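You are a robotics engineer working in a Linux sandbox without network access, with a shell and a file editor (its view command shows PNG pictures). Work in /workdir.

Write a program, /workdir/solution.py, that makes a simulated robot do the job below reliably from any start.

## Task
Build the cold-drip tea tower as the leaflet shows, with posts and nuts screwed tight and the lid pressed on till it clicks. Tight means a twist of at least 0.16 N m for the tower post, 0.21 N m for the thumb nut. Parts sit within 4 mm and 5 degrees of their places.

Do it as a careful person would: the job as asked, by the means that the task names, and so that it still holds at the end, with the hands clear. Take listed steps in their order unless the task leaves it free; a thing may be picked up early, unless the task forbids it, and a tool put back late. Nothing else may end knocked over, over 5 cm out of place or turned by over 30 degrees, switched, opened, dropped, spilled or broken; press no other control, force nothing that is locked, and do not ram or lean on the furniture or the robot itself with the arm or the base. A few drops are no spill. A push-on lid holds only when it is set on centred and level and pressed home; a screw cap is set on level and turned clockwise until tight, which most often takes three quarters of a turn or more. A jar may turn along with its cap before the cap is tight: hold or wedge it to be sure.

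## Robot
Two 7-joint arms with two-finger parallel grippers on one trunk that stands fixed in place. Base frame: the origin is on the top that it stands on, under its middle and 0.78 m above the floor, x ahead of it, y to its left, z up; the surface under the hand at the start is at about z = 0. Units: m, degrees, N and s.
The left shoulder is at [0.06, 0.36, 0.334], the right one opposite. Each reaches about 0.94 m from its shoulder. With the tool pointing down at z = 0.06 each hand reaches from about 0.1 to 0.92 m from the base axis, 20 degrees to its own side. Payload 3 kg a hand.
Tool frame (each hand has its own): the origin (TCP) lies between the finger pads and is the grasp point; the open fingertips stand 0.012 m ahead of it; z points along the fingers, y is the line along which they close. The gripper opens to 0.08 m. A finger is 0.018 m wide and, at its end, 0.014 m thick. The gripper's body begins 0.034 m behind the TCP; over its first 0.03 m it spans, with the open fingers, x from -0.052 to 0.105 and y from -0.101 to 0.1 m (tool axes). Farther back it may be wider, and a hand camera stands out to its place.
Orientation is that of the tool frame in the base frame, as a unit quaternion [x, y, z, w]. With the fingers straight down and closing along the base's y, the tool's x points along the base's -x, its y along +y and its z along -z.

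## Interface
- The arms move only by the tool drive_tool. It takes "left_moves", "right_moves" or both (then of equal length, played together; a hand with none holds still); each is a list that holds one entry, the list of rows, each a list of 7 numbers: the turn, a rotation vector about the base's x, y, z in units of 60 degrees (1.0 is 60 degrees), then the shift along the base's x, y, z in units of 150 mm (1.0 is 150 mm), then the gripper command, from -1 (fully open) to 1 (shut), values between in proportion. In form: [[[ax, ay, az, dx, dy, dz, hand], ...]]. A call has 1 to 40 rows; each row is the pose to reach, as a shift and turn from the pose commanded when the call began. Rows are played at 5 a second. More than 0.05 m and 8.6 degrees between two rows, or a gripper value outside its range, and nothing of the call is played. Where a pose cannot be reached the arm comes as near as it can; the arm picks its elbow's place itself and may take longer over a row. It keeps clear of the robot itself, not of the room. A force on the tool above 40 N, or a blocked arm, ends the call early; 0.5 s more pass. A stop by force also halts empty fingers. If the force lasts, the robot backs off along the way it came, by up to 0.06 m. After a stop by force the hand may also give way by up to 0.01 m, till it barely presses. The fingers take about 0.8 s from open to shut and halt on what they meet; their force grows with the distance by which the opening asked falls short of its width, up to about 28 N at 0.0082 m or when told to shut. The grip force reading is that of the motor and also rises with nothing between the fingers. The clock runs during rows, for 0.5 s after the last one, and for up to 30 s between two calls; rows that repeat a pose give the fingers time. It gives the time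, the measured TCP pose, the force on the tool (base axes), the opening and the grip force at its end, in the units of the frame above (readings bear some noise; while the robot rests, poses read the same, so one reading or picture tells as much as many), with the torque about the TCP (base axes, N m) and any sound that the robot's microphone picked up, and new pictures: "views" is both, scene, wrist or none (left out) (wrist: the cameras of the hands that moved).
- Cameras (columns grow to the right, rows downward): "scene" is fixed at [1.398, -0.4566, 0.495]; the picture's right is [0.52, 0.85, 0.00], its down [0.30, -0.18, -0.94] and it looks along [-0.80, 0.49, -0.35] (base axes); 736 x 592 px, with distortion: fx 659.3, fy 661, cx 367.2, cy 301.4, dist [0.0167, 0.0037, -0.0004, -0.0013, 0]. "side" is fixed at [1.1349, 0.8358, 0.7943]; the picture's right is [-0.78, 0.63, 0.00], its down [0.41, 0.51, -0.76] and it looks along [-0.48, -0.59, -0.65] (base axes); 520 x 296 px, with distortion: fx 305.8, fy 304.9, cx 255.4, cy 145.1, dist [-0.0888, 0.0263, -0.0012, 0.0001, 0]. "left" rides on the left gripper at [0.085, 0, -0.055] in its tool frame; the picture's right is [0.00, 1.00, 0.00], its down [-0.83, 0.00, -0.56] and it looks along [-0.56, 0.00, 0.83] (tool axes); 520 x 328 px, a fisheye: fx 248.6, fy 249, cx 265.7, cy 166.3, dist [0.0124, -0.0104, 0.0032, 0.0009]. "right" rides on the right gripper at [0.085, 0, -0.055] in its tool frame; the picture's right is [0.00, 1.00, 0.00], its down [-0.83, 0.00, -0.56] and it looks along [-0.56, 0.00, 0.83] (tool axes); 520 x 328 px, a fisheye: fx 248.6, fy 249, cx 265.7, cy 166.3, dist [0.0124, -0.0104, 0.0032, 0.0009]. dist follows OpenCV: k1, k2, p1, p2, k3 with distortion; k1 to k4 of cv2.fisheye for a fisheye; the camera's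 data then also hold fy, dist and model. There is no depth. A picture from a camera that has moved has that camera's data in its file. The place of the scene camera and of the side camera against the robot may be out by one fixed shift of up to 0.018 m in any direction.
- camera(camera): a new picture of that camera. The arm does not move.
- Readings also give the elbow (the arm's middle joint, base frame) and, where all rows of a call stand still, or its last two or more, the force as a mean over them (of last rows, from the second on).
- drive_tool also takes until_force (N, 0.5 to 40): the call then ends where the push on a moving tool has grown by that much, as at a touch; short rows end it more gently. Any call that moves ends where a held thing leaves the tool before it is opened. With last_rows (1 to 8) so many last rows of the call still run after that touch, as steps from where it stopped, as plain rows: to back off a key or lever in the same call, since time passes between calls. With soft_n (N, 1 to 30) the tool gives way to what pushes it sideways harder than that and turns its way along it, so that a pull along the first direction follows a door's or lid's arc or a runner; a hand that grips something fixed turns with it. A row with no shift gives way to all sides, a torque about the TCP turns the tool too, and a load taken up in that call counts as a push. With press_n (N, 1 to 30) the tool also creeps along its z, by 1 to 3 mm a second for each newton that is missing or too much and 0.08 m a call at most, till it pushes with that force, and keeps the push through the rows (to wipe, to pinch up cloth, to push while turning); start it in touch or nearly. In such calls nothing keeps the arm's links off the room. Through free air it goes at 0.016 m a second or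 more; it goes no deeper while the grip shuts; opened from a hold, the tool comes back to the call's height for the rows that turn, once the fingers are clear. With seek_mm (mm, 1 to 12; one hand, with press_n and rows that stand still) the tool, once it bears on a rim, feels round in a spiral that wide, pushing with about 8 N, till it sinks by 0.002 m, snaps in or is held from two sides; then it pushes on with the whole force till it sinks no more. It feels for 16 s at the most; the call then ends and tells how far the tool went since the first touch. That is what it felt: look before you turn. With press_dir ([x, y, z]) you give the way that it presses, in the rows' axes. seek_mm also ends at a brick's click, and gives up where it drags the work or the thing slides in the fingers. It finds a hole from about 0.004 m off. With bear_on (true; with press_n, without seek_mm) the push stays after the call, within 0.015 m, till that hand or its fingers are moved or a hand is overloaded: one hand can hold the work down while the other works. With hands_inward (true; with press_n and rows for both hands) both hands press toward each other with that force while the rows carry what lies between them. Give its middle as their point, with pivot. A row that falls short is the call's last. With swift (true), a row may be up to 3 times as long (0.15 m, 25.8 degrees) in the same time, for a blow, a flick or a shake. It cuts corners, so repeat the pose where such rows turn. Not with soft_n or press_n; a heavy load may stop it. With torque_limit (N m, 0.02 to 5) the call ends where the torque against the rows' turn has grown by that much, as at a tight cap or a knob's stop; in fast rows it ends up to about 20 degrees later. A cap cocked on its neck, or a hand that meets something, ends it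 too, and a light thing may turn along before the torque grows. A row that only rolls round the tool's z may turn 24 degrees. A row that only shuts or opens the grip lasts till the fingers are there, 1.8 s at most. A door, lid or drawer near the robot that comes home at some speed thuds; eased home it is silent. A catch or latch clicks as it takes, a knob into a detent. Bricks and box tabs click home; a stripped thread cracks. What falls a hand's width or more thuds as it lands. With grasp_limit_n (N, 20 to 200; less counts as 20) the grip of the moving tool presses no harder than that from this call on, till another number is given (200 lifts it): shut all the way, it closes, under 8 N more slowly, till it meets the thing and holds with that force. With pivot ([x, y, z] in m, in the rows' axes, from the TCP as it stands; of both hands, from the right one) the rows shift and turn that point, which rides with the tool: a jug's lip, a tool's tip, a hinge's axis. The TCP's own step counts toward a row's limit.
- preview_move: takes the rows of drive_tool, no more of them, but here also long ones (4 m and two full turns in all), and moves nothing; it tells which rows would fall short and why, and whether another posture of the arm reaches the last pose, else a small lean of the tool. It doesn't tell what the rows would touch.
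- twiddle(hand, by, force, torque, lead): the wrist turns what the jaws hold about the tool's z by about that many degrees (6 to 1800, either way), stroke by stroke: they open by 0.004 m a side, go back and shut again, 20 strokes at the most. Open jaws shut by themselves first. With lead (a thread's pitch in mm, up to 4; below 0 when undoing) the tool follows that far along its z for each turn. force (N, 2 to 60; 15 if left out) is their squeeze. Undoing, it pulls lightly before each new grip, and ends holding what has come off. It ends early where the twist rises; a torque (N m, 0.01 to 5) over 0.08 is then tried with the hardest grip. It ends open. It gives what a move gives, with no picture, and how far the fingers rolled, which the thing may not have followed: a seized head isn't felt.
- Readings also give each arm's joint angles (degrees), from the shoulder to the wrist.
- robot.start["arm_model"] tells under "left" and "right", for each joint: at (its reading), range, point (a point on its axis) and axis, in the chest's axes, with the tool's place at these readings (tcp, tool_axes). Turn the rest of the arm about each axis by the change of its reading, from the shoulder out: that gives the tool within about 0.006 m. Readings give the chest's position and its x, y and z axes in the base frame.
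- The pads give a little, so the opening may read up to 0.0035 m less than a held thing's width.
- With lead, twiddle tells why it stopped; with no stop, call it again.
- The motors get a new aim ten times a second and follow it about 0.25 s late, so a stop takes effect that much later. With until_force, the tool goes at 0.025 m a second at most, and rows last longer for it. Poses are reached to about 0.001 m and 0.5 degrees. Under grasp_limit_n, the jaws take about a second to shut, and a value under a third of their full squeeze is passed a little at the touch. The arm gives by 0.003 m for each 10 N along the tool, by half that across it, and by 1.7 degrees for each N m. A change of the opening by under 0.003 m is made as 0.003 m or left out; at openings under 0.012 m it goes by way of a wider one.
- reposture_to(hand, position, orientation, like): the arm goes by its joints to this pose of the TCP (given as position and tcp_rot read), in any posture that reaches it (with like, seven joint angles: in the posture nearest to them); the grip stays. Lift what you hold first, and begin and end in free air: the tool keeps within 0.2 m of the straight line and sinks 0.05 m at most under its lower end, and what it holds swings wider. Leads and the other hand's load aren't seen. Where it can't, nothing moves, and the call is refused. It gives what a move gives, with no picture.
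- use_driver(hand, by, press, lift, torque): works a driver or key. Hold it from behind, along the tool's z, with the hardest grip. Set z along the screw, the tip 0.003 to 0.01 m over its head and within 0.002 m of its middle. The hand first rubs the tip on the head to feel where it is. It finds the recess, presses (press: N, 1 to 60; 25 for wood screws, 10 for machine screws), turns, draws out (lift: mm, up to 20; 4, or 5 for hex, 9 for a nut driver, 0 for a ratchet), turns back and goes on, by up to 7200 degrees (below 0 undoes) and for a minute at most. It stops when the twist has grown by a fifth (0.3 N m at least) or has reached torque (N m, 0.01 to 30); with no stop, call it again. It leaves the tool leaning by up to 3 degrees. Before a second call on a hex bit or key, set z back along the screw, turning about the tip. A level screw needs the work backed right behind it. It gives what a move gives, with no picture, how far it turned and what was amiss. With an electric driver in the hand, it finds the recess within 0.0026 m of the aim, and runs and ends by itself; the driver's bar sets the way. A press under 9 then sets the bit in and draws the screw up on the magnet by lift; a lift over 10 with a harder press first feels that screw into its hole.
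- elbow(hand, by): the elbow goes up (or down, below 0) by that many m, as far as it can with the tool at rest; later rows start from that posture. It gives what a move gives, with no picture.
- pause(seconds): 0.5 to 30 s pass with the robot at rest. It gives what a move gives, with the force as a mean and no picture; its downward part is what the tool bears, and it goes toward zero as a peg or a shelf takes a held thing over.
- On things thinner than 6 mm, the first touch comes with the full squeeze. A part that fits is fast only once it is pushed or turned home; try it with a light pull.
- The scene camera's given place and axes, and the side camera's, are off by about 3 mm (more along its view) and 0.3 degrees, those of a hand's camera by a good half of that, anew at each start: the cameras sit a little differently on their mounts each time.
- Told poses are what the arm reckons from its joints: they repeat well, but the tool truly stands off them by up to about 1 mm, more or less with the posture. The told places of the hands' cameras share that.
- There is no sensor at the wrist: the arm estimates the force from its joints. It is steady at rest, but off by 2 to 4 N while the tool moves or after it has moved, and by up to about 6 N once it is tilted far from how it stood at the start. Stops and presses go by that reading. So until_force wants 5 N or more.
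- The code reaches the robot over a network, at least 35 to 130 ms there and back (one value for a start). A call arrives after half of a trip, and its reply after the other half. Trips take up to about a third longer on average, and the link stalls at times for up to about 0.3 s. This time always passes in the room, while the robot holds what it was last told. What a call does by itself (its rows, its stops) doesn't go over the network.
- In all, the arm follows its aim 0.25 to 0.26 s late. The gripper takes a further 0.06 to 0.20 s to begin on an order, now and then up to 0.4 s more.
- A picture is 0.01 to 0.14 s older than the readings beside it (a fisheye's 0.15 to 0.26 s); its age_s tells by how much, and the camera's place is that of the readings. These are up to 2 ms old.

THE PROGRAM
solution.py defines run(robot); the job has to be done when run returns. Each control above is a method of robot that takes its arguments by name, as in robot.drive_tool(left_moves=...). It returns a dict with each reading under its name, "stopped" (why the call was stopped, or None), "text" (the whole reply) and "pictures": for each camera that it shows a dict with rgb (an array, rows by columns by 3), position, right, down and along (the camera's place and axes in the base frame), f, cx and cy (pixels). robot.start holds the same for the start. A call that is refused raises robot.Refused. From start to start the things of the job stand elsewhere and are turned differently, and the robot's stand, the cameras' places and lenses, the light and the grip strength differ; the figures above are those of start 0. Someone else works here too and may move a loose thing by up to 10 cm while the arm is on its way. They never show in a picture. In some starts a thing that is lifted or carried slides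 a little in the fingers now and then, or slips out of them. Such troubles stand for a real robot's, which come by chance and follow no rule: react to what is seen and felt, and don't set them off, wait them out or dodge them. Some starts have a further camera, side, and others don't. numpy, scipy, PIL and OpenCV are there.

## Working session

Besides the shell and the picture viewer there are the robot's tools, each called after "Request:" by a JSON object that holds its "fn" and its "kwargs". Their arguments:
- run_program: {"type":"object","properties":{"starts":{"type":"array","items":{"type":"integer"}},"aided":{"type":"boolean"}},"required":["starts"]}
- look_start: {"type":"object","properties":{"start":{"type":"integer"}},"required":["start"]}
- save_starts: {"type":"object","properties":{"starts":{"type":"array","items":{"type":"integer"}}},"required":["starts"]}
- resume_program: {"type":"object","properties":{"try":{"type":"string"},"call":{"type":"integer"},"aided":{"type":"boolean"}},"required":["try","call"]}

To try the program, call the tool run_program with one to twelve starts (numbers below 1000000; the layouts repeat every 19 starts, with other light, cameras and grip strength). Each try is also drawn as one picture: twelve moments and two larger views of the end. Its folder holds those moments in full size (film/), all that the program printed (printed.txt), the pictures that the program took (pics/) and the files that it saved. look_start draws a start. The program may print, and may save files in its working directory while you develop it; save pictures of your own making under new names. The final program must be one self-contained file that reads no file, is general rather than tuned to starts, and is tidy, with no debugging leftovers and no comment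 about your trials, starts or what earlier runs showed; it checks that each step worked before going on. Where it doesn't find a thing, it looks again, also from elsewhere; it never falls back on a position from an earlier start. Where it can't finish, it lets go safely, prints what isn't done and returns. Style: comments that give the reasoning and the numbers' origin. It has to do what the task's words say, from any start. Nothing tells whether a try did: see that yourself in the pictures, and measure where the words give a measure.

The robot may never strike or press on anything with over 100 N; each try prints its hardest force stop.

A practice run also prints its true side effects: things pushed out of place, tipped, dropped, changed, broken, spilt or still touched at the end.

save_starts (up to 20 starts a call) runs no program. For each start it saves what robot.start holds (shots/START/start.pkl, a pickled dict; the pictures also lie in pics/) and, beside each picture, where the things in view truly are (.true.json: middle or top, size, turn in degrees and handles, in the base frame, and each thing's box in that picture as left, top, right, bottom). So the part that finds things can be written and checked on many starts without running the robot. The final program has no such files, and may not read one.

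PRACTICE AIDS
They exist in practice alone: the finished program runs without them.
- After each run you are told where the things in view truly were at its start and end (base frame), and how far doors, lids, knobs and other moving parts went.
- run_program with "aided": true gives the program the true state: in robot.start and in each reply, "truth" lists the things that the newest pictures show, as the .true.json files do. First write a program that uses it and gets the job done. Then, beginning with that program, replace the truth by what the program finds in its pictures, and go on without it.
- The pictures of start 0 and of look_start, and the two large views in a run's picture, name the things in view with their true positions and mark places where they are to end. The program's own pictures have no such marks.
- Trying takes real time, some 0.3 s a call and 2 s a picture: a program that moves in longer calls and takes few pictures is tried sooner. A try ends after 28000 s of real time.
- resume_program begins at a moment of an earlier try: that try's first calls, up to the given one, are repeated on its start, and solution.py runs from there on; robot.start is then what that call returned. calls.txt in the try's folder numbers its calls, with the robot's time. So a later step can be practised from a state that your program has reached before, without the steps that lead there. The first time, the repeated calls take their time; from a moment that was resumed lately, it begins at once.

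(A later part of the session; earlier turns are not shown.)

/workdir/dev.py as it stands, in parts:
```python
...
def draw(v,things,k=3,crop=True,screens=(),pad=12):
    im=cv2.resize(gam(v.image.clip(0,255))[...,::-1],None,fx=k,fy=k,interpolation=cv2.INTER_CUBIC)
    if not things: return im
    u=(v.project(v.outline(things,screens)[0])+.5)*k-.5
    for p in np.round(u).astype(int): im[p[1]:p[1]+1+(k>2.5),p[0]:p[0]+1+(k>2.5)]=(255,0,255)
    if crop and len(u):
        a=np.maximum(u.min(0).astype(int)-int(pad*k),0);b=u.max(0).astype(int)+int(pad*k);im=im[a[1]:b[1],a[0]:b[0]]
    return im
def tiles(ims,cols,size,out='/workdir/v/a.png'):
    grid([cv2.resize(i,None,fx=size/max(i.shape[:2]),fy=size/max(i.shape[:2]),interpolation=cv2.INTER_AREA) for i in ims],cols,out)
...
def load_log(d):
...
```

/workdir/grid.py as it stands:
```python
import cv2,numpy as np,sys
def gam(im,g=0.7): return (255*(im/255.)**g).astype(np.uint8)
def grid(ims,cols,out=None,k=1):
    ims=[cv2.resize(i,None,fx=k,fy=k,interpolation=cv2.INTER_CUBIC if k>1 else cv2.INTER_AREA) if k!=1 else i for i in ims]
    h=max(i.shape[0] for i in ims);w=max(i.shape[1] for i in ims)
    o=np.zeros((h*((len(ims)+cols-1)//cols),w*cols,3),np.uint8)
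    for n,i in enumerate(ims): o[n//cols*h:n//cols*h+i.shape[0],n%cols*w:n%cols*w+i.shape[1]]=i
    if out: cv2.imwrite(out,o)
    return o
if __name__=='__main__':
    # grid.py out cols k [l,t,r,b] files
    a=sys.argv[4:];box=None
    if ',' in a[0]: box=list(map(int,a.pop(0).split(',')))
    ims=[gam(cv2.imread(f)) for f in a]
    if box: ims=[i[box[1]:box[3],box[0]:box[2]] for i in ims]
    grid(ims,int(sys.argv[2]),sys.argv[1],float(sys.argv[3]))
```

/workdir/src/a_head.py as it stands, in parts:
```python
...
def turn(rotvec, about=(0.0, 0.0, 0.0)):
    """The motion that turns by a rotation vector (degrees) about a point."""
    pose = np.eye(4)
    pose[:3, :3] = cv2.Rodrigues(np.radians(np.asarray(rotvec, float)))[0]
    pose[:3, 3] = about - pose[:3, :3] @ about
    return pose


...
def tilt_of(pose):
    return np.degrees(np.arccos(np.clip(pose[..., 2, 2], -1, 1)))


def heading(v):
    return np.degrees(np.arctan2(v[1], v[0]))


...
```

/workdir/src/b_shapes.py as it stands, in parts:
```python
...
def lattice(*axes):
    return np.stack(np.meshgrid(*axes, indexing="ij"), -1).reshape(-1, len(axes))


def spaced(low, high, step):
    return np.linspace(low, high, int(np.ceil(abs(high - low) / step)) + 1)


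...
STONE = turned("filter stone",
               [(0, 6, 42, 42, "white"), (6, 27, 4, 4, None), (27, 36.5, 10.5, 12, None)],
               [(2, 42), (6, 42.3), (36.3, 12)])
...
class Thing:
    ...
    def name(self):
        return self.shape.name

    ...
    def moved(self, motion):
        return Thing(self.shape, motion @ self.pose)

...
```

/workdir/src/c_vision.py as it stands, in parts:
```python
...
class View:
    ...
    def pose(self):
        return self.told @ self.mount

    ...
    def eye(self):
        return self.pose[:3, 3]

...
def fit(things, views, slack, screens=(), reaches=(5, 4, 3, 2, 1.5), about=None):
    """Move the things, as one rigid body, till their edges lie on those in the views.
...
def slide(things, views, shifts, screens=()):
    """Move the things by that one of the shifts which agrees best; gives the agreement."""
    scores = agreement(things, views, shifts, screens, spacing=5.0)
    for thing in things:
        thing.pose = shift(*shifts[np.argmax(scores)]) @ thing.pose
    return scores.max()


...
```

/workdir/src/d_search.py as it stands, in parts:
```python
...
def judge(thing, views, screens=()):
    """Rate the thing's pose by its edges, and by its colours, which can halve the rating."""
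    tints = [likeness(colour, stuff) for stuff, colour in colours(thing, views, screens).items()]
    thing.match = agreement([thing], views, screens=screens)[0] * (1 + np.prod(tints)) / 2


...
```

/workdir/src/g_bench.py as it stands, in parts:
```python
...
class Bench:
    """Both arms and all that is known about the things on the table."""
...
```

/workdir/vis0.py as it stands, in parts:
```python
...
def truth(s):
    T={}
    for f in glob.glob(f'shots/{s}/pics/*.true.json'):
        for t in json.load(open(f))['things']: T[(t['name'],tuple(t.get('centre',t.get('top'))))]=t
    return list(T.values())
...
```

Request:
{"fn": "run_program", "kwargs": {"starts": [11,15], "aided": true}}

```text
start 11: the program ran to its end; ended at 685 s after 340 calls; force stops 0; side effects: tower filter is still touched; picture: runs/011_start11/film.png
truly, at the start (base frame, m): tower base middle [0.528, 0.136, 0.017], turned 84.0 degrees; pale shelf middle [0.629, 0.423, 0.017], turned -106.0 degrees; dark shelf middle [0.494, 0.489, 0.014], turned -79.0 degrees; tea carafe middle [0.597, -0.104, 0.031], turned 109.0 degrees; steel funnel middle [0.553, -0.224, 0.014], turned 107.0 degrees; leaf chamber middle [0.445, -0.187, 0.048], turned 92.0 degrees; filter stone middle [0.625, -0.367, 0.019], turned 147.0 degrees; drip spreader middle [0.661, -0.244, 0.009], turned 127.0 degrees; water tank middle [0.393, 0.006, 0.052], turned -173.0 degrees; tower post middle [0.448, -0.312, 0.115], turned 92.0 degrees; thumb nut middle [0.527, -0.134, 0.008], turned -79.0 degrees; tower post middle [0.447, -0.257, 0.115], turned 92.0 degrees; thumb nut middle [0.658, 0.217, 0.008], turned 131.0 degrees; tank lid middle [0.654, 0.001, 0.016], turned 45.0 degrees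; shelf rest middle [0.55, 0.37, 0.006], turned 90.0 degrees; linen napkin middle [0.594, -0.552, 0.016], its own corners [[0.579, -0.573, 0.001], [0.607, -0.482, 0.001], [0.553, -0.459, 0.024], [0.545, -0.682, 0.002]], 30% lying open
truly, at the end (base frame, m): tower base middle [0.528, 0.136, 0.017], turned 81.0 degrees; pale shelf middle [0.528, 0.136, 0.121], turned -99.0 degrees; dark shelf middle [0.494, 0.489, 0.014], turned -79.0 degrees; tea carafe middle [0.528, 0.136, 0.046], turned 62.0 degrees; steel funnel middle [0.528, 0.136, 0.075], turned -12.0 degrees; leaf chamber middle [0.528, 0.135, 0.141], turned -170.0 degrees; filter stone middle [0.53, 0.134, 0.2], turned -20.0 degrees; drip spreader middle [0.661, -0.244, 0.009], turned 127.0 degrees; water tank middle [0.393, 0.006, 0.052], turned -173.0 degrees; tower post middle [0.54, 0.215, 0.131], turned 33.0 degrees; thumb nut middle [0.527, -0.134, 0.008], turned -79.0 degrees; tower post middle [0.516, 0.057, 0.131], turned -66.0 degrees; thumb nut middle [0.658, 0.217, 0.008], turned 131.0 degrees; tank lid middle [0.654, 0.001, 0.016], turned 45.0 degrees; teapot lid middle [0.247, 0.181, 0.116], turned 150.0 degrees; shelf rest middle [0.55, 0.37, 0.006], turned 90.0 degrees
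real 804 s    ~~~~~~~~~~~~~^^^^^^^^^^^
  File "solution.py", line 1396, in set_down
    raise Failed(f"the {part.name} does not go into its place")
<run_path>.Failed: the filter stone does not go into its place

start 15: the program ran to its end; ended at 357 s after 155 calls; force stops 0; side effects: none; picture: runs/011_start15/film.png
truly, at the start (base frame, m): tower base middle [0.533, 0.096, 0.017], turned 100.0 degrees; pale shelf middle [0.69, 0.439, 0.014], turned -77.0 degrees; dark shelf middle [0.561, 0.45, 0.017], turned 107.0 degrees; tea carafe middle [0.618, -0.115, 0.031], turned 87.0 degrees; steel funnel middle [0.634, -0.207, 0.014], turned -101.0 degrees; leaf chamber middle [0.495, -0.179, 0.048], turned 88.0 degrees; filter stone middle [0.496, -0.422, 0.019], turned 176.0 degrees; drip spreader middle [0.636, -0.34, 0.009], turned 133.0 degrees; water tank middle [0.499, -0.089, 0.06], turned 88.0 degrees; tower post middle [0.49, -0.304, 0.115], turned 88.0 degrees; thumb nut middle [0.734, 0.266, 0.008], turned 135.0 degrees; tower post middle [0.492, -0.249, 0.115], turned 88.0 degrees; thumb nut middle [0.606, 0.273, 0.008], turned 85.0 degrees; tank lid middle [0.769, -0.173, 0.016], turned 82.0 degrees; parts block middle [0.494, -0.194, 0.017], turned 88.0 degrees; leaflet middle [0.283, -0.322, 0.133], turned 102.0 degrees
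truly, at the end (base frame, m): tower base middle [0.488, 0.137, 0.017], turned 78.0 degrees; pale shelf middle [0.69, 0.439, 0.014], turned -77.0 degrees; dark shelf middle [0.561, 0.45, 0.017], turned 107.0 degrees; tea carafe middle [0.618, -0.115, 0.031], turned 87.0 degrees; steel funnel middle [0.634, -0.207, 0.014], turned -101.0 degrees; leaf chamber middle [0.495, -0.179, 0.048], turned 88.0 degrees; filter stone middle [0.496, -0.422, 0.019], turned 176.0 degrees; drip spreader middle [0.636, -0.34, 0.009], turned 133.0 degrees; water tank middle [0.499, -0.089, 0.06], turned 88.0 degrees; tower post middle [0.504, 0.216, 0.133], turned 31.0 degrees; thumb nut middle [0.734, 0.266, 0.008], turned 135.0 degrees; tower post middle [0.471, 0.059, 0.131], turned -161.0 degrees; thumb nut middle [0.606, 0.273, 0.008], turned 85.0 degrees; tank lid middle [0.769, -0.173, 0.016], turned 82.0 degrees; teapot lid middle [0.297, 0.181, 0.116], turned 150.0 degrees; dark teapot middle [0.3, 0.18, 0.053], turned 150.0 degrees
real 367 s .locate_tower([view])
    ~~~~~~~~~~~~~~~~~^^^^^^^^
  File "solution.py", line 1209, in locate_tower
    raise Failed("the tower is not where it was")
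<run_path>.Failed: the tower is not where it was
```

View /workdir/runs/011_start11/film.png

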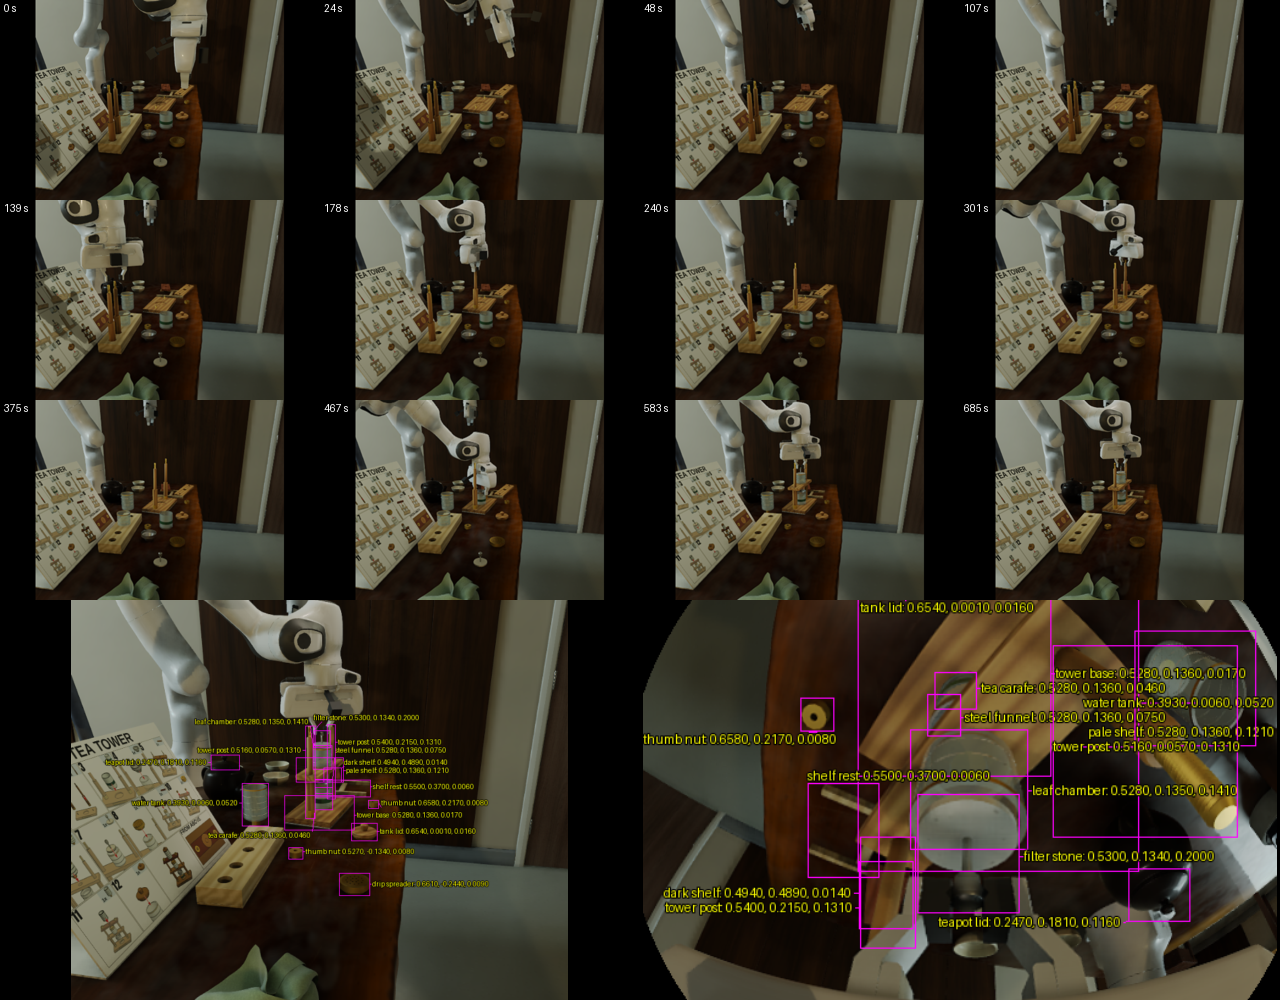

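```bash
cd /workdir && cat > sp.py <<'E'
"""sp.py run a b [fields]: compact spy lines"""
import sys,re
d,a,b=sys.argv[1],int(sys.argv[2]),int(sys.argv[3]);opt=sys.argv[4] if len(sys.argv)>4 else ''
for l in open(f'/workdir/runs/{d}/spy.txt'):
    m=re.match(r'#(\d+) t(\d+) (\S+) (.) (\[.*?\]) F(\[.*?\]) T(\[.*?\]) w(\S+) g(\S+) q(\[.*?\]) ?(.*)',l)
    if not m or not a<=int(m[1])<=b: continue
    if 'l' not in opt and m[3].startswith(('look','travel')): continue
    p,F,T=(eval(m[k]) for k in(5,6,7))
    ex=re.sub(r"['{}]",'',m[11])[:110]
    print(m[1],'<'.join(x[:8] for x in m[3].split('<')[:2]),m[4],'%.1f %.1f %.1f'%tuple(1000*x for x in p),'F%.0f,%.0f,%.0f'%tuple(F),'T%.2f'%T[2],'w%.1f'%(1000*float(m[8])),'g%.0f'%float(m[9]),m[10].replace(' ','') if 'q' in opt else '',ex)
E
grep inspect runs/011_start11/log.txt runs/011_start15/log.txt | grep -v File; python sp.py 011_start15 55 160
```

```text
runs/011_start11/log.txt:inspect tower post [-0.4483  0.7792 -1.17  ] 0.7336822772463952 0.5566068723064477
runs/011_start11/log.txt:inspect tower post [-0.5467  0.0826  1.4358] 0.3195878124023908 0.5584489078170201
runs/011_start11/log.txt:inspect tea carafe [-0.1002  0.1466 -1.9307] 0.6203403472591008 0.7590257699704271
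runs/011_start11/log.txt:inspect steel funnel [ 0.4251  0.1325 -2.0189] 0.23955498427383165 0.6513375745494967
runs/011_start11/log.txt:inspect pale shelf [-0.4029  1.2621  0.5962] 0.025327687261917864 0.7049150064534605
runs/011_start11/log.txt:inspect leaf chamber [0.0523 0.4798 1.3928] 0.26492143869480694 0.6176566714766494
runs/011_start15/log.txt:inspect tower post [-0.2159 -0.6044 -1.497 ] 0.7387732423397412 0.5463124923288413
runs/011_start15/log.txt:    self.inspect(arm, part, seat)
56 move<pick r 491.2 -249.8 243.9 F0,-0,-1 T-0.04 w32.2 g0  
57 lower<pick r 490.7 -250.1 198.6 F-2,-0,-1 T0.13 w32.2 g0  
58 set_fing<pick r 490.7 -250.1 198.7 F-2,-0,-0 T0.13 w13.2 g20  
59 move<pick r 490.6 -249.3 259.1 F-2,-0,-1 T0.06 w13.2 g20  
61 move<travel r 490.1 -249.6 299.1 F-1,-1,-1 T-0.02 w13.2 g20  
63 move<set_down r 547.5 18.9 239.7 F-1,0,-2 T0.12 w13.2 g20  
65 move<set_down r 547.1 18.0 230.8 F-1,1,-2 T0.15 w13.2 g20  
66 set_down<fit_part r 547.3 16.6 219.8 F-1,-1,-0 T0.09 w13.2 g20  stopped: "stopped in row 6 (right hand): the force on the tool changed by as much as was asked; the commanded 
68 spin_dow<fit_part r 544.4 16.6 219.3 F-1,-2,-0 T0.13 w13.2 g20  
69 set_fing<spin_dow r 544.3 16.5 219.2 F-1,1,-1 T0.14 w23.2 g0  
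70 spin_dow<fit_part r 546.0 17.3 217.2 F3,-3,-1 T0.10 w13.5 g20  
71 set_fing<spin_dow r 546.0 17.1 217.1 F1,1,-1 T0.11 w23.5 g0  
72 spin_dow<fit_part r 545.4 17.2 217.6 F1,-4,0 T0.13 w13.3 g20  
73 set_fing<spin_dow r 545.5 17.3 217.5 F-1,-0,0 T0.13 w23.3 g0  
74 spin_dow<fit_part r 546.1 16.8 216.5 F-1,-4,-0 T0.08 w13.2 g20  
75 set_fing<spin_dow r 546.2 16.7 216.4 F-2,0,-1 T0.10 w23.2 g0  
76 spin_dow<fit_part r 546.2 16.8 216.2 F1,-6,1 T0.09 w13.4 g20  
77 set_fing<spin_dow r 546.3 16.6 216.1 F-1,0,0 T0.09 w23.4 g0  
78 spin_dow<fit_part r 545.2 17.4 215.9 F0,-9,1 T0.02 w13.4 g20  
79 set_fing<spin_dow r 545.5 16.5 215.4 F-0,-1,0 T0.01 w23.4 g0  
80 spin_dow<fit_part r 545.3 17.7 215.3 F0,-7,1 T0.04 w13.2 g20  
81 set_fing<spin_dow r 545.5 17.4 215.1 F-1,-1,1 T0.03 w23.2 g0  
82 spin_dow<fit_part r 545.1 18.2 214.8 F2,-5,-1 T0.04 w13.4 g20  
83 set_fing<spin_dow r 545.2 18.1 214.4 F-1,1,-1 T0.07 w23.4 g0  
84 spin_dow<fit_part r 545.7 17.8 213.9 F2,-6,1 T0.00 w13.3 g20  
85 set_fing<spin_dow r 545.7 17.6 213.9 F-0,-1,0 T0.00 w23.2 g0  
86 spin_dow<fit_part r 545.6 17.7 214.1 F0,-5,1 T0.07 w13.5 g20  
87 set_fing<spin_dow r 545.7 17.5 214.0 F-3,0,-1 T0.04 w23.4 g0  
88 spin_dow<fit_part r 545.2 17.1 212.3 F2,-5,2 T0.19 w13.6 g20  
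89 set_fing<spin_dow r 545.3 17.0 212.2 F0,0,2 T0.10 w23.5 g0  
90 spin_dow<fit_part r 545.8 18.4 212.6 F1,-2,-1 T0.02 w13.6 g20  
91 set_fing<spin_dow r 545.9 18.3 212.5 F-2,2,-1 T0.03 w23.5 g0  
92 set_fing<let_go r 545.9 18.3 212.5 F-2,2,-1 T0.03 w35.5 g0  
93 move<let_go r 544.5 20.0 272.9 F0,0,1 T-0.05 w35.5 g0  
95 move<travel r 544.7 19.7 313.1 F-1,-1,-1 T0.03 w35.5 g0  
97 set_fing<wrench l 360.0 630.2 419.6 F0,0,-0 T0.06 w80.0 g0  
99 move<wrench l 541.3 16.2 129.1 F-2,-1,2 T0.54 w80.0 g0  
101 set_fing<wrench l 540.6 16.6 128.6 F-2,-1,2 T0.49 w40.0 g0  
102 lower<wrench l 542.3 16.8 98.9 F-3,-1,2 T0.56 w40.0 g0  
103 set_fing<wrench l 542.3 16.8 97.6 F-3,-1,2 T0.41 w23.3 g20  
104 wrench<fit_part l 541.4 16.9 98.0 F-2,-1,1 T0.46 w22.4 g20  
105 wrench<fit_part l 541.8 16.1 98.2 F-7,-1,0 T0.81 w22.0 g20  
106 wrench<fit_part l 541.6 16.2 98.2 F-6,-0,-2 T0.67 w22.0 g20  
107 wrench<fit_part l 542.0 16.5 98.1 F-6,-1,1 T0.62 w22.7 g20  
108 wrench<fit_part l 542.6 17.5 98.1 F-6,0,4 T0.69 w23.3 g20  
109 set_fing<let_go l 542.6 17.4 96.7 F-1,1,-2 T0.34 w35.3 g0  
110 move<let_go l 544.0 18.2 155.2 F-1,2,-2 T0.48 w35.3 g0  
111 move<travel l 543.5 18.5 275.1 F-2,1,-2 T0.29 w35.3 g0  
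114 move<pick r 488.8 -304.1 278.4 F1,-0,1 T0.03 w31.5 g0  
116 move<pick r 487.9 -304.9 243.7 F-0,0,-0 T0.00 w31.5 g0  
118 move<pick r 488.3 -304.8 243.7 F1,-0,-1 T0.04 w31.5 g0  
119 lower<pick r 489.0 -304.4 198.1 F-0,-1,-0 T0.07 w31.5 g0  
120 set_fing<pick r 488.9 -304.4 198.1 F-0,-2,-0 T0.08 w13.3 g20  
121 move<pick r 489.0 -304.3 259.0 F-1,-1,-1 T0.03 w13.3 g20  
124 move<set_down r 520.7 175.5 239.7 F-1,1,-2 T0.06 w13.3 g20  
126 move<set_down r 520.3 176.5 229.1 F-1,0,-2 T0.06 w13.3 g20  
127 set_down<fit_part r 521.2 175.8 219.8 F-2,-0,1 T0.02 w13.3 g20  stopped: "stopped in row 6 (right hand): the force on the tool changed by as much as was asked; the commanded 
129 spin_dow<fit_part r 516.7 175.0 219.4 F2,1,-1 T-0.02 w13.3 g20  
130 set_fing<spin_dow r 516.7 174.4 219.0 F0,-1,-0 T-0.06 w23.3 g0  
131 spin_dow<fit_part r 518.4 177.0 218.7 F-3,-1,1 T0.07 w13.2 g20  
132 set_fing<spin_dow r 518.7 177.1 218.4 F1,0,-0 T0.08 w23.2 g0  
133 spin_dow<fit_part r 520.6 177.2 215.9 F-0,7,-0 T0.07 w13.6 g20  
134 set_fing<spin_dow r 520.6 177.5 215.8 F-1,2,-0 T0.01 w23.5 g0  
135 spin_dow<fit_part r 519.5 178.0 217.9 F-0,9,1 T0.05 w13.3 g20  
136 set_fing<spin_dow r 519.2 178.4 217.4 F-1,-0,-1 T0.10 w23.3 g0  
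137 spin_dow<fit_part r 520.6 174.8 215.1 F-2,5,0 T0.06 w13.4 g20  
138 set_fing<spin_dow r 520.5 175.3 214.6 F-1,-1,-0 T0.08 w23.4 g0  
139 spin_dow<fit_part r 519.5 176.5 216.0 F-2,7,0 T0.06 w13.3 g20  
140 set_fing<spin_dow r 518.2 178.9 214.2 F-0,-0,-1 T0.01 w23.3 g0  
141 spin_dow<fit_part r 522.5 170.1 216.0 F-4,-1,3 T0.16 w0.0 g14  
142 set_fing<spin_dow r 521.0 170.5 215.8 F-4,-2,2 T0.14 w22.9 g0  
143 spin_dow<fit_part r 521.8 176.7 213.1 F-1,-0,-0 T0.07 w0.0 g15  
144 set_fing<spin_dow r 522.0 176.3 212.8 F-0,-1,0 T0.09 w22.7 g0  
145 spin_dow<fit_part r 519.7 176.1 213.1 F-1,-0,-1 T0.15 w0.0 g16  
146 set_fing<spin_dow r 520.0 175.7 213.0 F-1,-3,-2 T0.12 w22.7 g0  
147 spin_dow<fit_part r 519.0 177.1 213.0 F-0,-0,-1 T0.08 w0.0 g16  
148 set_fing<spin_dow r 519.4 176.7 213.0 F0,-2,-1 T0.09 w22.7 g0  
149 spin_dow<fit_part r 520.6 176.1 212.0 F0,-0,-2 T0.17 w0.0 g15  
150 set_fing<spin_dow r 520.5 176.2 211.9 F0,-1,-1 T0.13 w23.0 g0  
151 spin_dow<fit_part r 520.2 176.6 212.0 F-1,-1,-1 T0.05 w0.0 g16  
152 set_fing<spin_dow r 520.3 176.5 212.8 F-1,-1,-2 T0.07 w23.0 g0  
153 set_fing<let_go r 521.8 174.9 213.5 F1,-5,1 T0.03 w33.8 g0  
154 move<let_go r 519.6 176.5 271.7 F-2,1,-0 T0.13 w35.0 g0  
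```

```bash
cd /workdir && python sp.py 011_start15 127 143 q | cut -c1-130; grep -c . runs/011_start11/spy.txt; grep -n "stopped" runs/011_start11/spy.txt | sed -e 's/.*stopped.: //' | sort | uniq -c | head -5; python sp.py 011_start11 165 275 | sed -e 's/stopped: .stopped in \(row [0-9]*\).*/STOP \1/' | grep -v "^[0-9]* move<\(pick\|travel\)"
```

```text
127 set_down<fit_part r 521.2 175.8 219.8 F-2,-0,1 T0.02 w13.3 g20 [48,34,2,86,-2,60,-138] stopped: "stopped in row 6 (right hand)
129 spin_dow<fit_part r 516.7 175.0 219.4 F2,1,-1 T-0.02 w13.3 g20 [68,36,-24,87,16,61,14] 
130 set_fing<spin_dow r 516.7 174.4 219.0 F0,-1,-0 T-0.06 w23.3 g0 [68,36,-24,87,16,61,13] 
131 spin_dow<fit_part r 518.4 177.0 218.7 F-3,-1,1 T0.07 w13.2 g20 [68,37,-24,86,16,61,14] 
132 set_fing<spin_dow r 518.7 177.1 218.4 F1,0,-0 T0.08 w23.2 g0 [68,37,-24,86,16,61,14] 
133 spin_dow<fit_part r 520.6 177.2 215.9 F-0,7,-0 T0.07 w13.6 g20 [68,37,-24,86,16,60,14] 
134 set_fing<spin_dow r 520.6 177.5 215.8 F-1,2,-0 T0.01 w23.5 g0 [68,37,-24,86,16,60,14] 
135 spin_dow<fit_part r 519.5 178.0 217.9 F-0,9,1 T0.05 w13.3 g20 [68,37,-23,86,16,61,13] 
136 set_fing<spin_dow r 519.2 178.4 217.4 F-1,-0,-1 T0.10 w23.3 g0 [68,37,-23,86,16,61,13] 
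137 spin_dow<fit_part r 520.6 174.8 215.1 F-2,5,0 T0.06 w13.4 g20 [67,36,-23,86,15,61,14] 
138 set_fing<spin_dow r 520.5 175.3 214.6 F-1,-1,-0 T0.08 w23.4 g0 [67,37,-23,86,15,61,14] 
139 spin_dow<fit_part r 519.5 176.5 216.0 F-2,7,0 T0.06 w13.3 g20 [67,36,-22,86,15,60,14] 
140 set_fing<spin_dow r 518.2 178.9 214.2 F-0,-0,-1 T0.01 w23.3 g0 [67,37,-22,86,15,60,13] 
141 spin_dow<fit_part r 522.5 170.1 216.0 F-4,-1,3 T0.16 w0.0 g14 [66,36,-21,87,14,60,16] 
142 set_fing<spin_dow r 521.0 170.5 215.8 F-4,-2,2 T0.14 w22.9 g0 [66,35,-21,88,14,59,16] 
143 spin_dow<fit_part r 521.8 176.7 213.1 F-1,-0,-0 T0.07 w0.0 g15 [66,37,-21,85,14,61,14] 
340
      1 "stopped in row 10 (right hand): the force on the tool changed by as much as was asked; the commanded pose now lies on the row's line, as far along as the tool got", 'stopped in row 10 (right hand)': "the force on the tool changed by as much as was asked; the commanded pose now lies on the row's line, as far along as the tool got"}
      1 "stopped in row 11 (right hand): the force on the tool changed by as much as was asked; the commanded pose now lies on the row's line, as far along as the tool got", 'stopped in row 11 (right hand)': "the force on the tool changed by as much as was asked; the commanded pose now lies on the row's line, as far along as the tool got"}
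      1 "stopped in row 12 (right hand): the force on the tool changed by as much as was asked; the commanded pose now lies on the row's line, as far along as the tool got", 'stopped in row 12 (right hand)': "the force on the tool changed by as much as was asked; the commanded pose now lies on the row's line, as far along as the tool got"}
      1 "stopped in row 3 (right hand): the force on the tool changed by as much as was asked; the commanded pose now lies on the row's line, as far along as the tool got", 'stopped in row 3 (right hand)': "the force on the tool changed by as much as was asked; the commanded pose now lies on the row's line, as far along as the tool got"}
      2 "stopped in row 6 (right hand): the force on the tool changed by as much as was asked; the commanded pose now lies on the row's line, as far along as the tool got", 'stopped in row 6 (right hand)': "the force on the tool changed by as much as was asked; the commanded pose now lies on the row's line, as far along as the tool got"}
165 set_fing<wrench l 540.4 215.8 98.0 F1,2,3 T-0.13 w23.3 g34  
166 wrench<fit_part l 540.5 215.9 98.1 F4,-0,3 T-0.17 w22.8 g34  
167 wrench<fit_part l 539.9 215.1 98.1 F2,0,4 T-0.19 w21.9 g33  
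168 wrench<fit_part l 540.5 216.2 98.0 F0,-1,4 T0.22 w21.9 g33  
169 wrench<fit_part l 541.2 216.6 97.9 F2,1,5 T0.09 w22.8 g33  
170 wrench<fit_part l 541.4 216.4 97.8 F4,2,6 T0.36 w23.1 g33  
171 set_fing<let_go l 541.4 216.5 97.7 F-0,2,2 T-0.12 w35.0 g0  
172 move<let_go l 539.8 215.9 156.9 F-0,3,2 T-0.09 w35.0 g0  
180 lower<pick l 596.4 -103.8 58.9 F0,0,2 T-0.13 w73.1 g0  
181 set_fing<pick l 596.5 -103.8 59.0 F0,0,2 T-0.15 w54.7 g33  
186 move<set_down l 528.1 136.7 91.5 F-0,0,0 T-0.07 w54.7 g33  
188 move<set_down l 527.5 136.5 83.1 F-1,0,2 T-0.11 w54.7 g33  
189 set_down<fit_part l 528.5 136.6 74.1 F-1,-0,5 T-0.19 w54.7 g33  
191 set_fing<let_go l 528.2 136.7 72.9 F-0,0,2 T-0.25 w66.6 g0  
192 move<let_go l 527.6 135.9 133.6 F-1,1,1 T-0.23 w66.6 g0  
202 lower<pick r 552.8 -224.3 27.6 F1,-1,-1 T-0.15 w75.1 g0  
203 set_fing<pick r 552.7 -223.9 27.5 F-0,-1,-1 T-0.18 w57.1 g33  
208 move<set_down r 527.5 136.5 118.6 F-2,-2,-1 T-0.25 w57.1 g33  
210 move<set_down r 528.7 136.6 110.3 F-0,-0,-1 T-0.18 w57.1 g33  
211 set_down<fit_part r 528.4 136.7 88.4 F-0,-1,1 T-0.06 w57.1 g33  STOP row 10
213 set_fing<let_go r 528.5 136.7 88.3 F-0,-1,0 T-0.06 w69.0 g0  
214 move<let_go r 528.1 136.0 148.3 F0,-1,-2 T-0.16 w69.0 g0  
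225 lower<pick l 639.7 462.4 29.4 F0,1,2 T-0.16 w75.7 g0  
226 set_fing<pick l 639.7 462.4 29.5 F0,1,2 T-0.18 w57.5 g33  
230 move<set_down l 445.0 192.1 290.1 F-0,0,0 T-0.13 w57.5 g33  
232 move<set_down l 623.6 163.0 289.9 F-2,1,-0 T-0.10 w57.5 g33  
234 move<set_down l 533.4 177.3 268.0 F-0,1,1 T-0.13 w57.5 g33  
236 move<set_down l 534.0 177.2 258.7 F-0,1,1 T-0.22 w57.5 g33  
237 set_down<fit_part l 534.2 177.9 163.0 F-0,1,1 T0.02 w57.5 g32  
238 set_down<fit_part l 533.6 177.6 158.8 F-0,1,1 T-0.05 w57.5 g33  
240 set_fing<let_go l 533.6 177.6 158.5 F-1,1,2 T-0.12 w69.5 g0  
241 move<let_go l 532.9 177.9 217.8 F-1,0,1 T-0.33 w69.5 g0  
251 lower<pick r 444.5 -188.0 75.4 F-2,-2,-1 T-0.03 w69.0 g0  
252 set_fing<pick r 444.9 -187.8 75.5 F-2,-1,-1 T-0.12 w52.9 g33  
256 move<set_down r 527.5 136.8 202.7 F-1,-0,-1 T-0.07 w52.9 g33  
258 move<set_down r 528.6 136.8 192.4 F-0,0,-2 T0.06 w52.9 g33  
259 set_down<fit_part r 528.7 137.8 168.8 F-2,0,1 T-0.03 w52.9 g33  STOP row 12
261 set_fing<let_go r 528.7 137.8 168.8 F-1,0,0 T-0.04 w64.8 g0  
262 move<let_go r 528.2 137.3 228.4 F-0,-1,-1 T-0.03 w64.8 g0  
270 lower<pick r 625.0 -367.6 42.1 F0,-0,-1 T-0.17 w29.8 g0  
271 set_fing<pick r 624.9 -367.6 42.1 F0,-0,-1 T-0.17 w10.5 g33  
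275 move<set_down r 527.4 136.5 229.9 F-0,-1,0 T-0.12 w10.5 g33  
```

```bash
cd /workdir && sed -i "s/ex=re.sub(r\"\['{}\]\",'',m\[11\])\[:110\]/ex=re.sub(r\"['{}]\",'',m[11]);ex=re.sub(r'stopped: .stopped in (row \\\\d+) .*?: (.{0,30}).*?\", stopped in row.*?: \".*?\"',r'STOP \\\\1 \\\\2',ex)[:130]/" sp.py && python sp.py 011_start11 276 300 | grep -v "move<"; cat > t2.py <<'E'
from dev import *
V=load_log('011_start11')
S=[v for v in V if v.load and v.load.shape is STONE]
for v in S[:6]:
    t=[t for t in v.truth if t['name']=='filter stone'][0]
    print(v.n,v.tag[:2],v.tool[:3,3],'est',v.load.middle,round(float(tilt_of(v.load.pose)),1),'true',t['centre'],t['tilt'])
tiles([draw(v,[v.load],k=3,pad=40) for v in S[:4]],4,330)
E
python t2.py
```

```text
278 set_down<fit_part r 527.6 136.8 190.9 F-1,-2,-2 T-0.27 w10.5 g33  
282 set_down<fit_part r 523.5 144.7 211.0 F-2,-4,-1 T0.02 w10.5 g33  STOP row 3 the force on the tool changed 
286 set_down<fit_part r 525.1 144.5 191.2 F-2,-2,0 T-0.06 w10.5 g33  
290 set_down<fit_part r 528.2 138.0 189.4 F-0,0,0 T-0.16 w10.5 g33  
294 set_down<fit_part r 520.8 148.4 212.6 F-1,-4,-1 T0.18 w10.5 g33  STOP row 8 the force on the tool changed 
298 set_down<fit_part r 526.4 137.7 190.8 F-0,-1,0 T0.18 w10.5 g33  
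64 ['pick', 'fit_part'] [ 0.6242 -0.3669  0.1012] est [ 0.624  -0.3664  0.0771] 0.0 true [0.624, -0.367, 0.078] 0
65 ['check_load', 'set_down'] [0.5273 0.1362 0.2299] est [0.5277 0.136  0.2061] 0.2 true [0.527, 0.136, 0.207] 1
66 ['check_load', 'set_down'] [0.5276 0.1369 0.1911] est [0.5274 0.1365 0.1672] 0.2 true [0.528, 0.137, 0.168] 1
67 ['check_load', 'set_down'] [0.5235 0.1447 0.211 ] est [0.5274 0.1362 0.1976] 0.8 true [0.531, 0.132, 0.193] 39
68 ['check_load', 'set_down'] [0.5251 0.1445 0.1912] est [0.5293 0.1363 0.1681] 0.3 true [0.528, 0.139, 0.169] 14
69 ['check_load', 'set_down'] [0.5282 0.138  0.1894] est [0.5283 0.1374 0.1658] 0.4 true [0.529, 0.137, 0.167] 2
```

View /workdir/v/a.png

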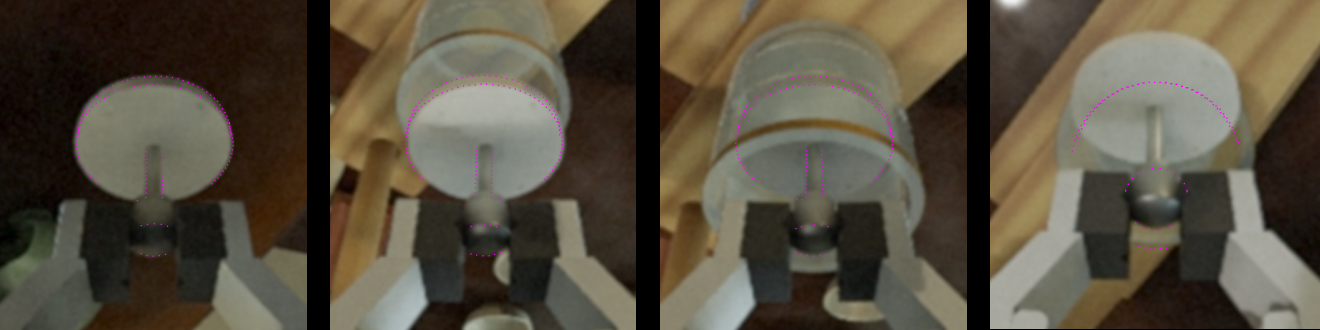

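```bash
cd /workdir && cat > t2.py <<'E'
from dev import *
V=load_log('011_start11')
for v in V[22:70]:
    b=v.tower[0];t=[t for t in v.truth if t['name']=='tower base']
    if v.tag[0]!='pick': print(v.n,v.tag[0][:7],v.side[0],v.load and v.load.name[-6:],(b.pose[:3,3]*1000).round(1),round(heading(b.pose[:3,0]),1),round(float(tilt_of(b.pose)),2),t and (t[0]['centre'][:2],t[0]['yaw']))
print(V[-1].truth[0], V[22].mount[:3,3],V[-1].mount[:3,3])
E
python t2.py; cat runs/011_start11/calls.txt | head -3 | cut -c1-200
```

```text
25 check_l r r post [526.6 135.5   0.3] 84.4 0.09 ([0.528, 0.136], 84.0)
26 check_l r r post [527.2 135.9  -0.2] 84.4 0.1 ([0.528, 0.136], 84.0)
27 inspect r None [526.7 135.9  -0.3] 84.1 0.11 ([0.529, 0.136], 82.0)
28 wrench l None [527.8 136.2  -0.1] 81.9 0.1 ([0.529, 0.136], 82.0)
32 check_l r r post [527.9 137.5   0.1] 82.0 0.12 ([0.529, 0.136], 82.0)
33 check_l r r post [527.9 136.6   0.3] 81.7 0.12 ([0.528, 0.137], 82.0)
34 inspect r None [527.7 136.8   0.2] 81.7 0.12 ([0.528, 0.136], 81.0)
35 wrench l None [527.5 135.6  -0.1] 81.1 0.12 ([0.528, 0.136], 81.0)
39 check_l l carafe [527.5 136.9   0. ] 81.2 0.15 ([0.528, 0.136], 81.0)
40 check_l l carafe [527.5 136.3   0.6] 81.2 0.15 ([0.528, 0.136], 81.0)
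41 inspect l None [527.2 136.3   0.5] 81.2 0.17 ([0.528, 0.136], 81.0)
45 check_l r funnel [527.  136.6   0.2] 81.3 0.17 ([0.528, 0.136], 81.0)
46 check_l r funnel [527.2 135.8  -0.8] 81.4 0.18 ([0.528, 0.136], 81.0)
47 inspect r None [527.2 135.7  -0.7] 81.4 0.17 ([0.528, 0.136], 81.0)
51 set_dow l  shelf [526.9 136.1  -0.4] 81.4 0.16 ([0.528, 0.136], 81.0)
52 set_dow l  shelf [526.9 136.1  -0.4] 81.4 0.16 ([0.528, 0.136], 81.0)
53 check_l l  shelf [526.9 136.1  -0.4] 81.4 0.16 ([0.528, 0.136], 81.0)
54 check_l l  shelf [526.5 136.5   0.3] 81.5 0.2 ([0.528, 0.136], 81.0)
55 inspect l None [526.7 136.4   0.1] 81.3 0.27 ([0.528, 0.136], 81.0)
59 check_l r hamber [526.5 135.6   0.1] 81.4 0.28 ([0.528, 0.136], 81.0)
60 check_l r hamber [526.7 136.4  -0.8] 81.4 0.24 ([0.528, 0.136], 81.0)
61 inspect r None [527.1 136.1  -1. ] 81.3 0.21 ([0.528, 0.136], 81.0)
65 check_l r  stone [527.  136.3  -0.8] 81.5 0.2 ([0.528, 0.136], 81.0)
66 check_l r  stone [526.9 136.4   0.4] 81.3 0.22 ([0.528, 0.136], 81.0)
67 check_l r  stone [527.  136.1   0.8] 81.2 0.25 ([0.528, 0.136], 81.0)
68 check_l r  stone [527.  136.4   0.7] 81.4 0.2 ([0.528, 0.136], 81.0)
69 check_l r  stone [527.  136.2  -0.1] 81.3 0.19 ([0.528, 0.136], 81.0)
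{'name': 'tower base', 'centre': [0.528, 0.136, 0.017], 'size': [0.21, 0.12, 0.034], 'yaw': 81.0, 'tilt': 0, 'foot_top_z': [0.0, 0.034]} [ 0.0001  0.0014 -0.0019] [ 0.0001  0.0014 -0.0019]
1 1.2 s drive_tool
2 3.6 s reposture_to
3 4.8 s drive_tool
```

```bash
cd /workdir && cat > t2.py <<'E'
from dev import *
V=load_log('011_start11')
for v in V[22:74]:
    if not v.load: continue
    part=v.load;x,y,z,tcp=v.tool[:3].T
    b=Bench.__new__(Bench);b.tower=v.tower;b.loose=[t for t in v.things if t not in v.tower]
    screens=b.screens(part)
    modes = np.kron(np.eye(2), v.tool[:3, :3]) * (0.002, 0.001, 0.002, 0.3, 2, 0.3)
    side = spaced(-0.012, 0.012, 0.0015);slips = lattice(side, side) @ (x, z)
    tried = [part.moved(turn(pivot * y, tcp)) for pivot in (*range(-10, 11), *range(-100, 101, 4))]
    t0=time.time()
    tried.sort(key=lambda thing: -slide([thing], [v], slips, screens))
    tried = [part.moved(np.eye(4))] + tried[:3]
    for thing in tried:
        fit([thing], [v], modes, screens, (4, 3, 2, 1.5), tcp);judge(thing, [v], screens)
    T=[t for t in v.truth if t['name']==part.name];T=min(T,key=lambda t:np.linalg.norm(t['centre']-part.middle)) if T else None
    alt=max(tried[1:],key=lambda t:t.match)
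    f=lambda t:'%.2f %s T%.1f'%(t.match,(v.tool[:3,:3].T@(t.middle-T['centre'])*1000).round(1) if T else '',tilt_of(t.pose))
    print(v.n,v.tag[0][:5],part.name[-6:],f(tried[0]),'| alt',f(alt) if np.abs(alt.middle-tried[0].middle).max()>.0005 else 'same','| true T',T and T['tilt'])
E
python t2.py
```

```text
24 pick r post 0.65 [-0.  -0.5  0.9] T0.1 | alt 0.64 [ 0.4 -0.6  0.3] T0.3 | true T 0
25 check r post 0.62 [ 0.4  1.  -0.1] T0.7 | alt 0.46 [-7.9  0.1  5.9] T0.5 | true T 0
26 check r post 0.57 [ 0.8  0.3 -0.8] T0.9 | alt 0.57 [ 1.2  0.3 -1.5] T1.2 | true T 0
31 pick r post 0.67 [ 0.2 -0.5  0.4] T0.4 | alt 0.68 [ 0.8 -0.4 -0.4] T0.5 | true T 0
32 check r post 0.65 [-0.   0.2 -0.1] T0.3 | alt same | true T 0
33 check r post 0.62 [ 0.2 -0.5 -0.5] T0.7 | alt 0.63 [ 1.  -0.5 -2.4] T1.1 | true T 0
38 pick carafe 0.76 [ 0.3 -0.2 -0.4] T0.1 | alt same | true T 0
39 check carafe 0.81 [-0.  -0.6 -0.6] T0.4 | alt same | true T 0
40 check carafe 0.81 [ 0.2 -0.4 -0.7] T0.3 | alt same | true T 0
44 pick funnel 0.73 [-0.2  0.3  0.1] T0.2 | alt same | true T 0
45 check funnel 0.56 [0.6 0.2 0.1] T0.4 | alt same | true T 0
46 check funnel 0.58 [0.6 0.2 0.4] T0.4 | alt same | true T 0
50 pick  shelf 0.76 [-0.5 -0.6 -0.2] T7.8 | alt same | true T 8
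51 set_d  shelf 0.78 [-0.2 -0.5 -0.7] T0.5 | alt same | true T 0
52 set_d  shelf 0.77 [ 0.4 -0.7 -0.2] T0.4 | alt same | true T 0
53 check  shelf 0.72 [ 0.1 -1.1 -0.2] T0.4 | alt same | true T 0
54 check  shelf 0.73 [ 0.3 -0.  -0.1] T0.6 | alt same | true T 0
58 pick hamber 0.73 [0.5 0.3 0.4] T0.3 | alt same | true T 0
59 check hamber 0.69 [0.6 0.4 0.3] T0.3 | alt same | true T 1
60 check hamber 0.73 [ 0.5  0.  -0.3] T0.3 | alt same | true T 0
64 pick  stone 0.82 [ 0.7 -0.1  0.6] T0.6 | alt same | true T 0
65 check  stone 0.73 [0.2 0.1 1. ] T0.2 | alt same | true T 1
66 check  stone 0.34 [-0.   0.9  1.2] T0.3 | alt 0.43 [-0.9  0.9 -6.8] T37.7 | true T 1
67 check  stone 0.08 [-1.4  1.4 -6.4] T1.2 | alt 0.64 [3.3 0.9 1.2] T25.0 | true T 39
68 check  stone 0.38 [ 2.  -0.   2.1] T0.9 | alt 0.56 [-0.9  0.   0.6] T11.6 | true T 14
69 check  stone 0.29 [0.1 0.7 1. ] T2.2 | alt 0.41 [-9.   0.4  5.7] T40.6 | true T 2
70 check  stone 0.04 [-8.5 -0.2  5.6] T0.1 | alt 0.70 [0.6 0.4 1.2] T42.3 | true T 42
71 check  stone 0.29 [-0.5 -0.4  0.9] T0.1 | alt 0.41 [-7.1  0.   1.3] T36.0 | true T 0
72 check  stone 0.09 [-7.   0.1  1. ] T1.0 | alt 0.69 [-0.2  0.4  0.7] T36.8 | true T 37
73 check  stone 0.29 [0.2 1.  0.7] T0.2 | alt 0.40 [-9.3  1.   0.6] T48.2 | true T 0
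```

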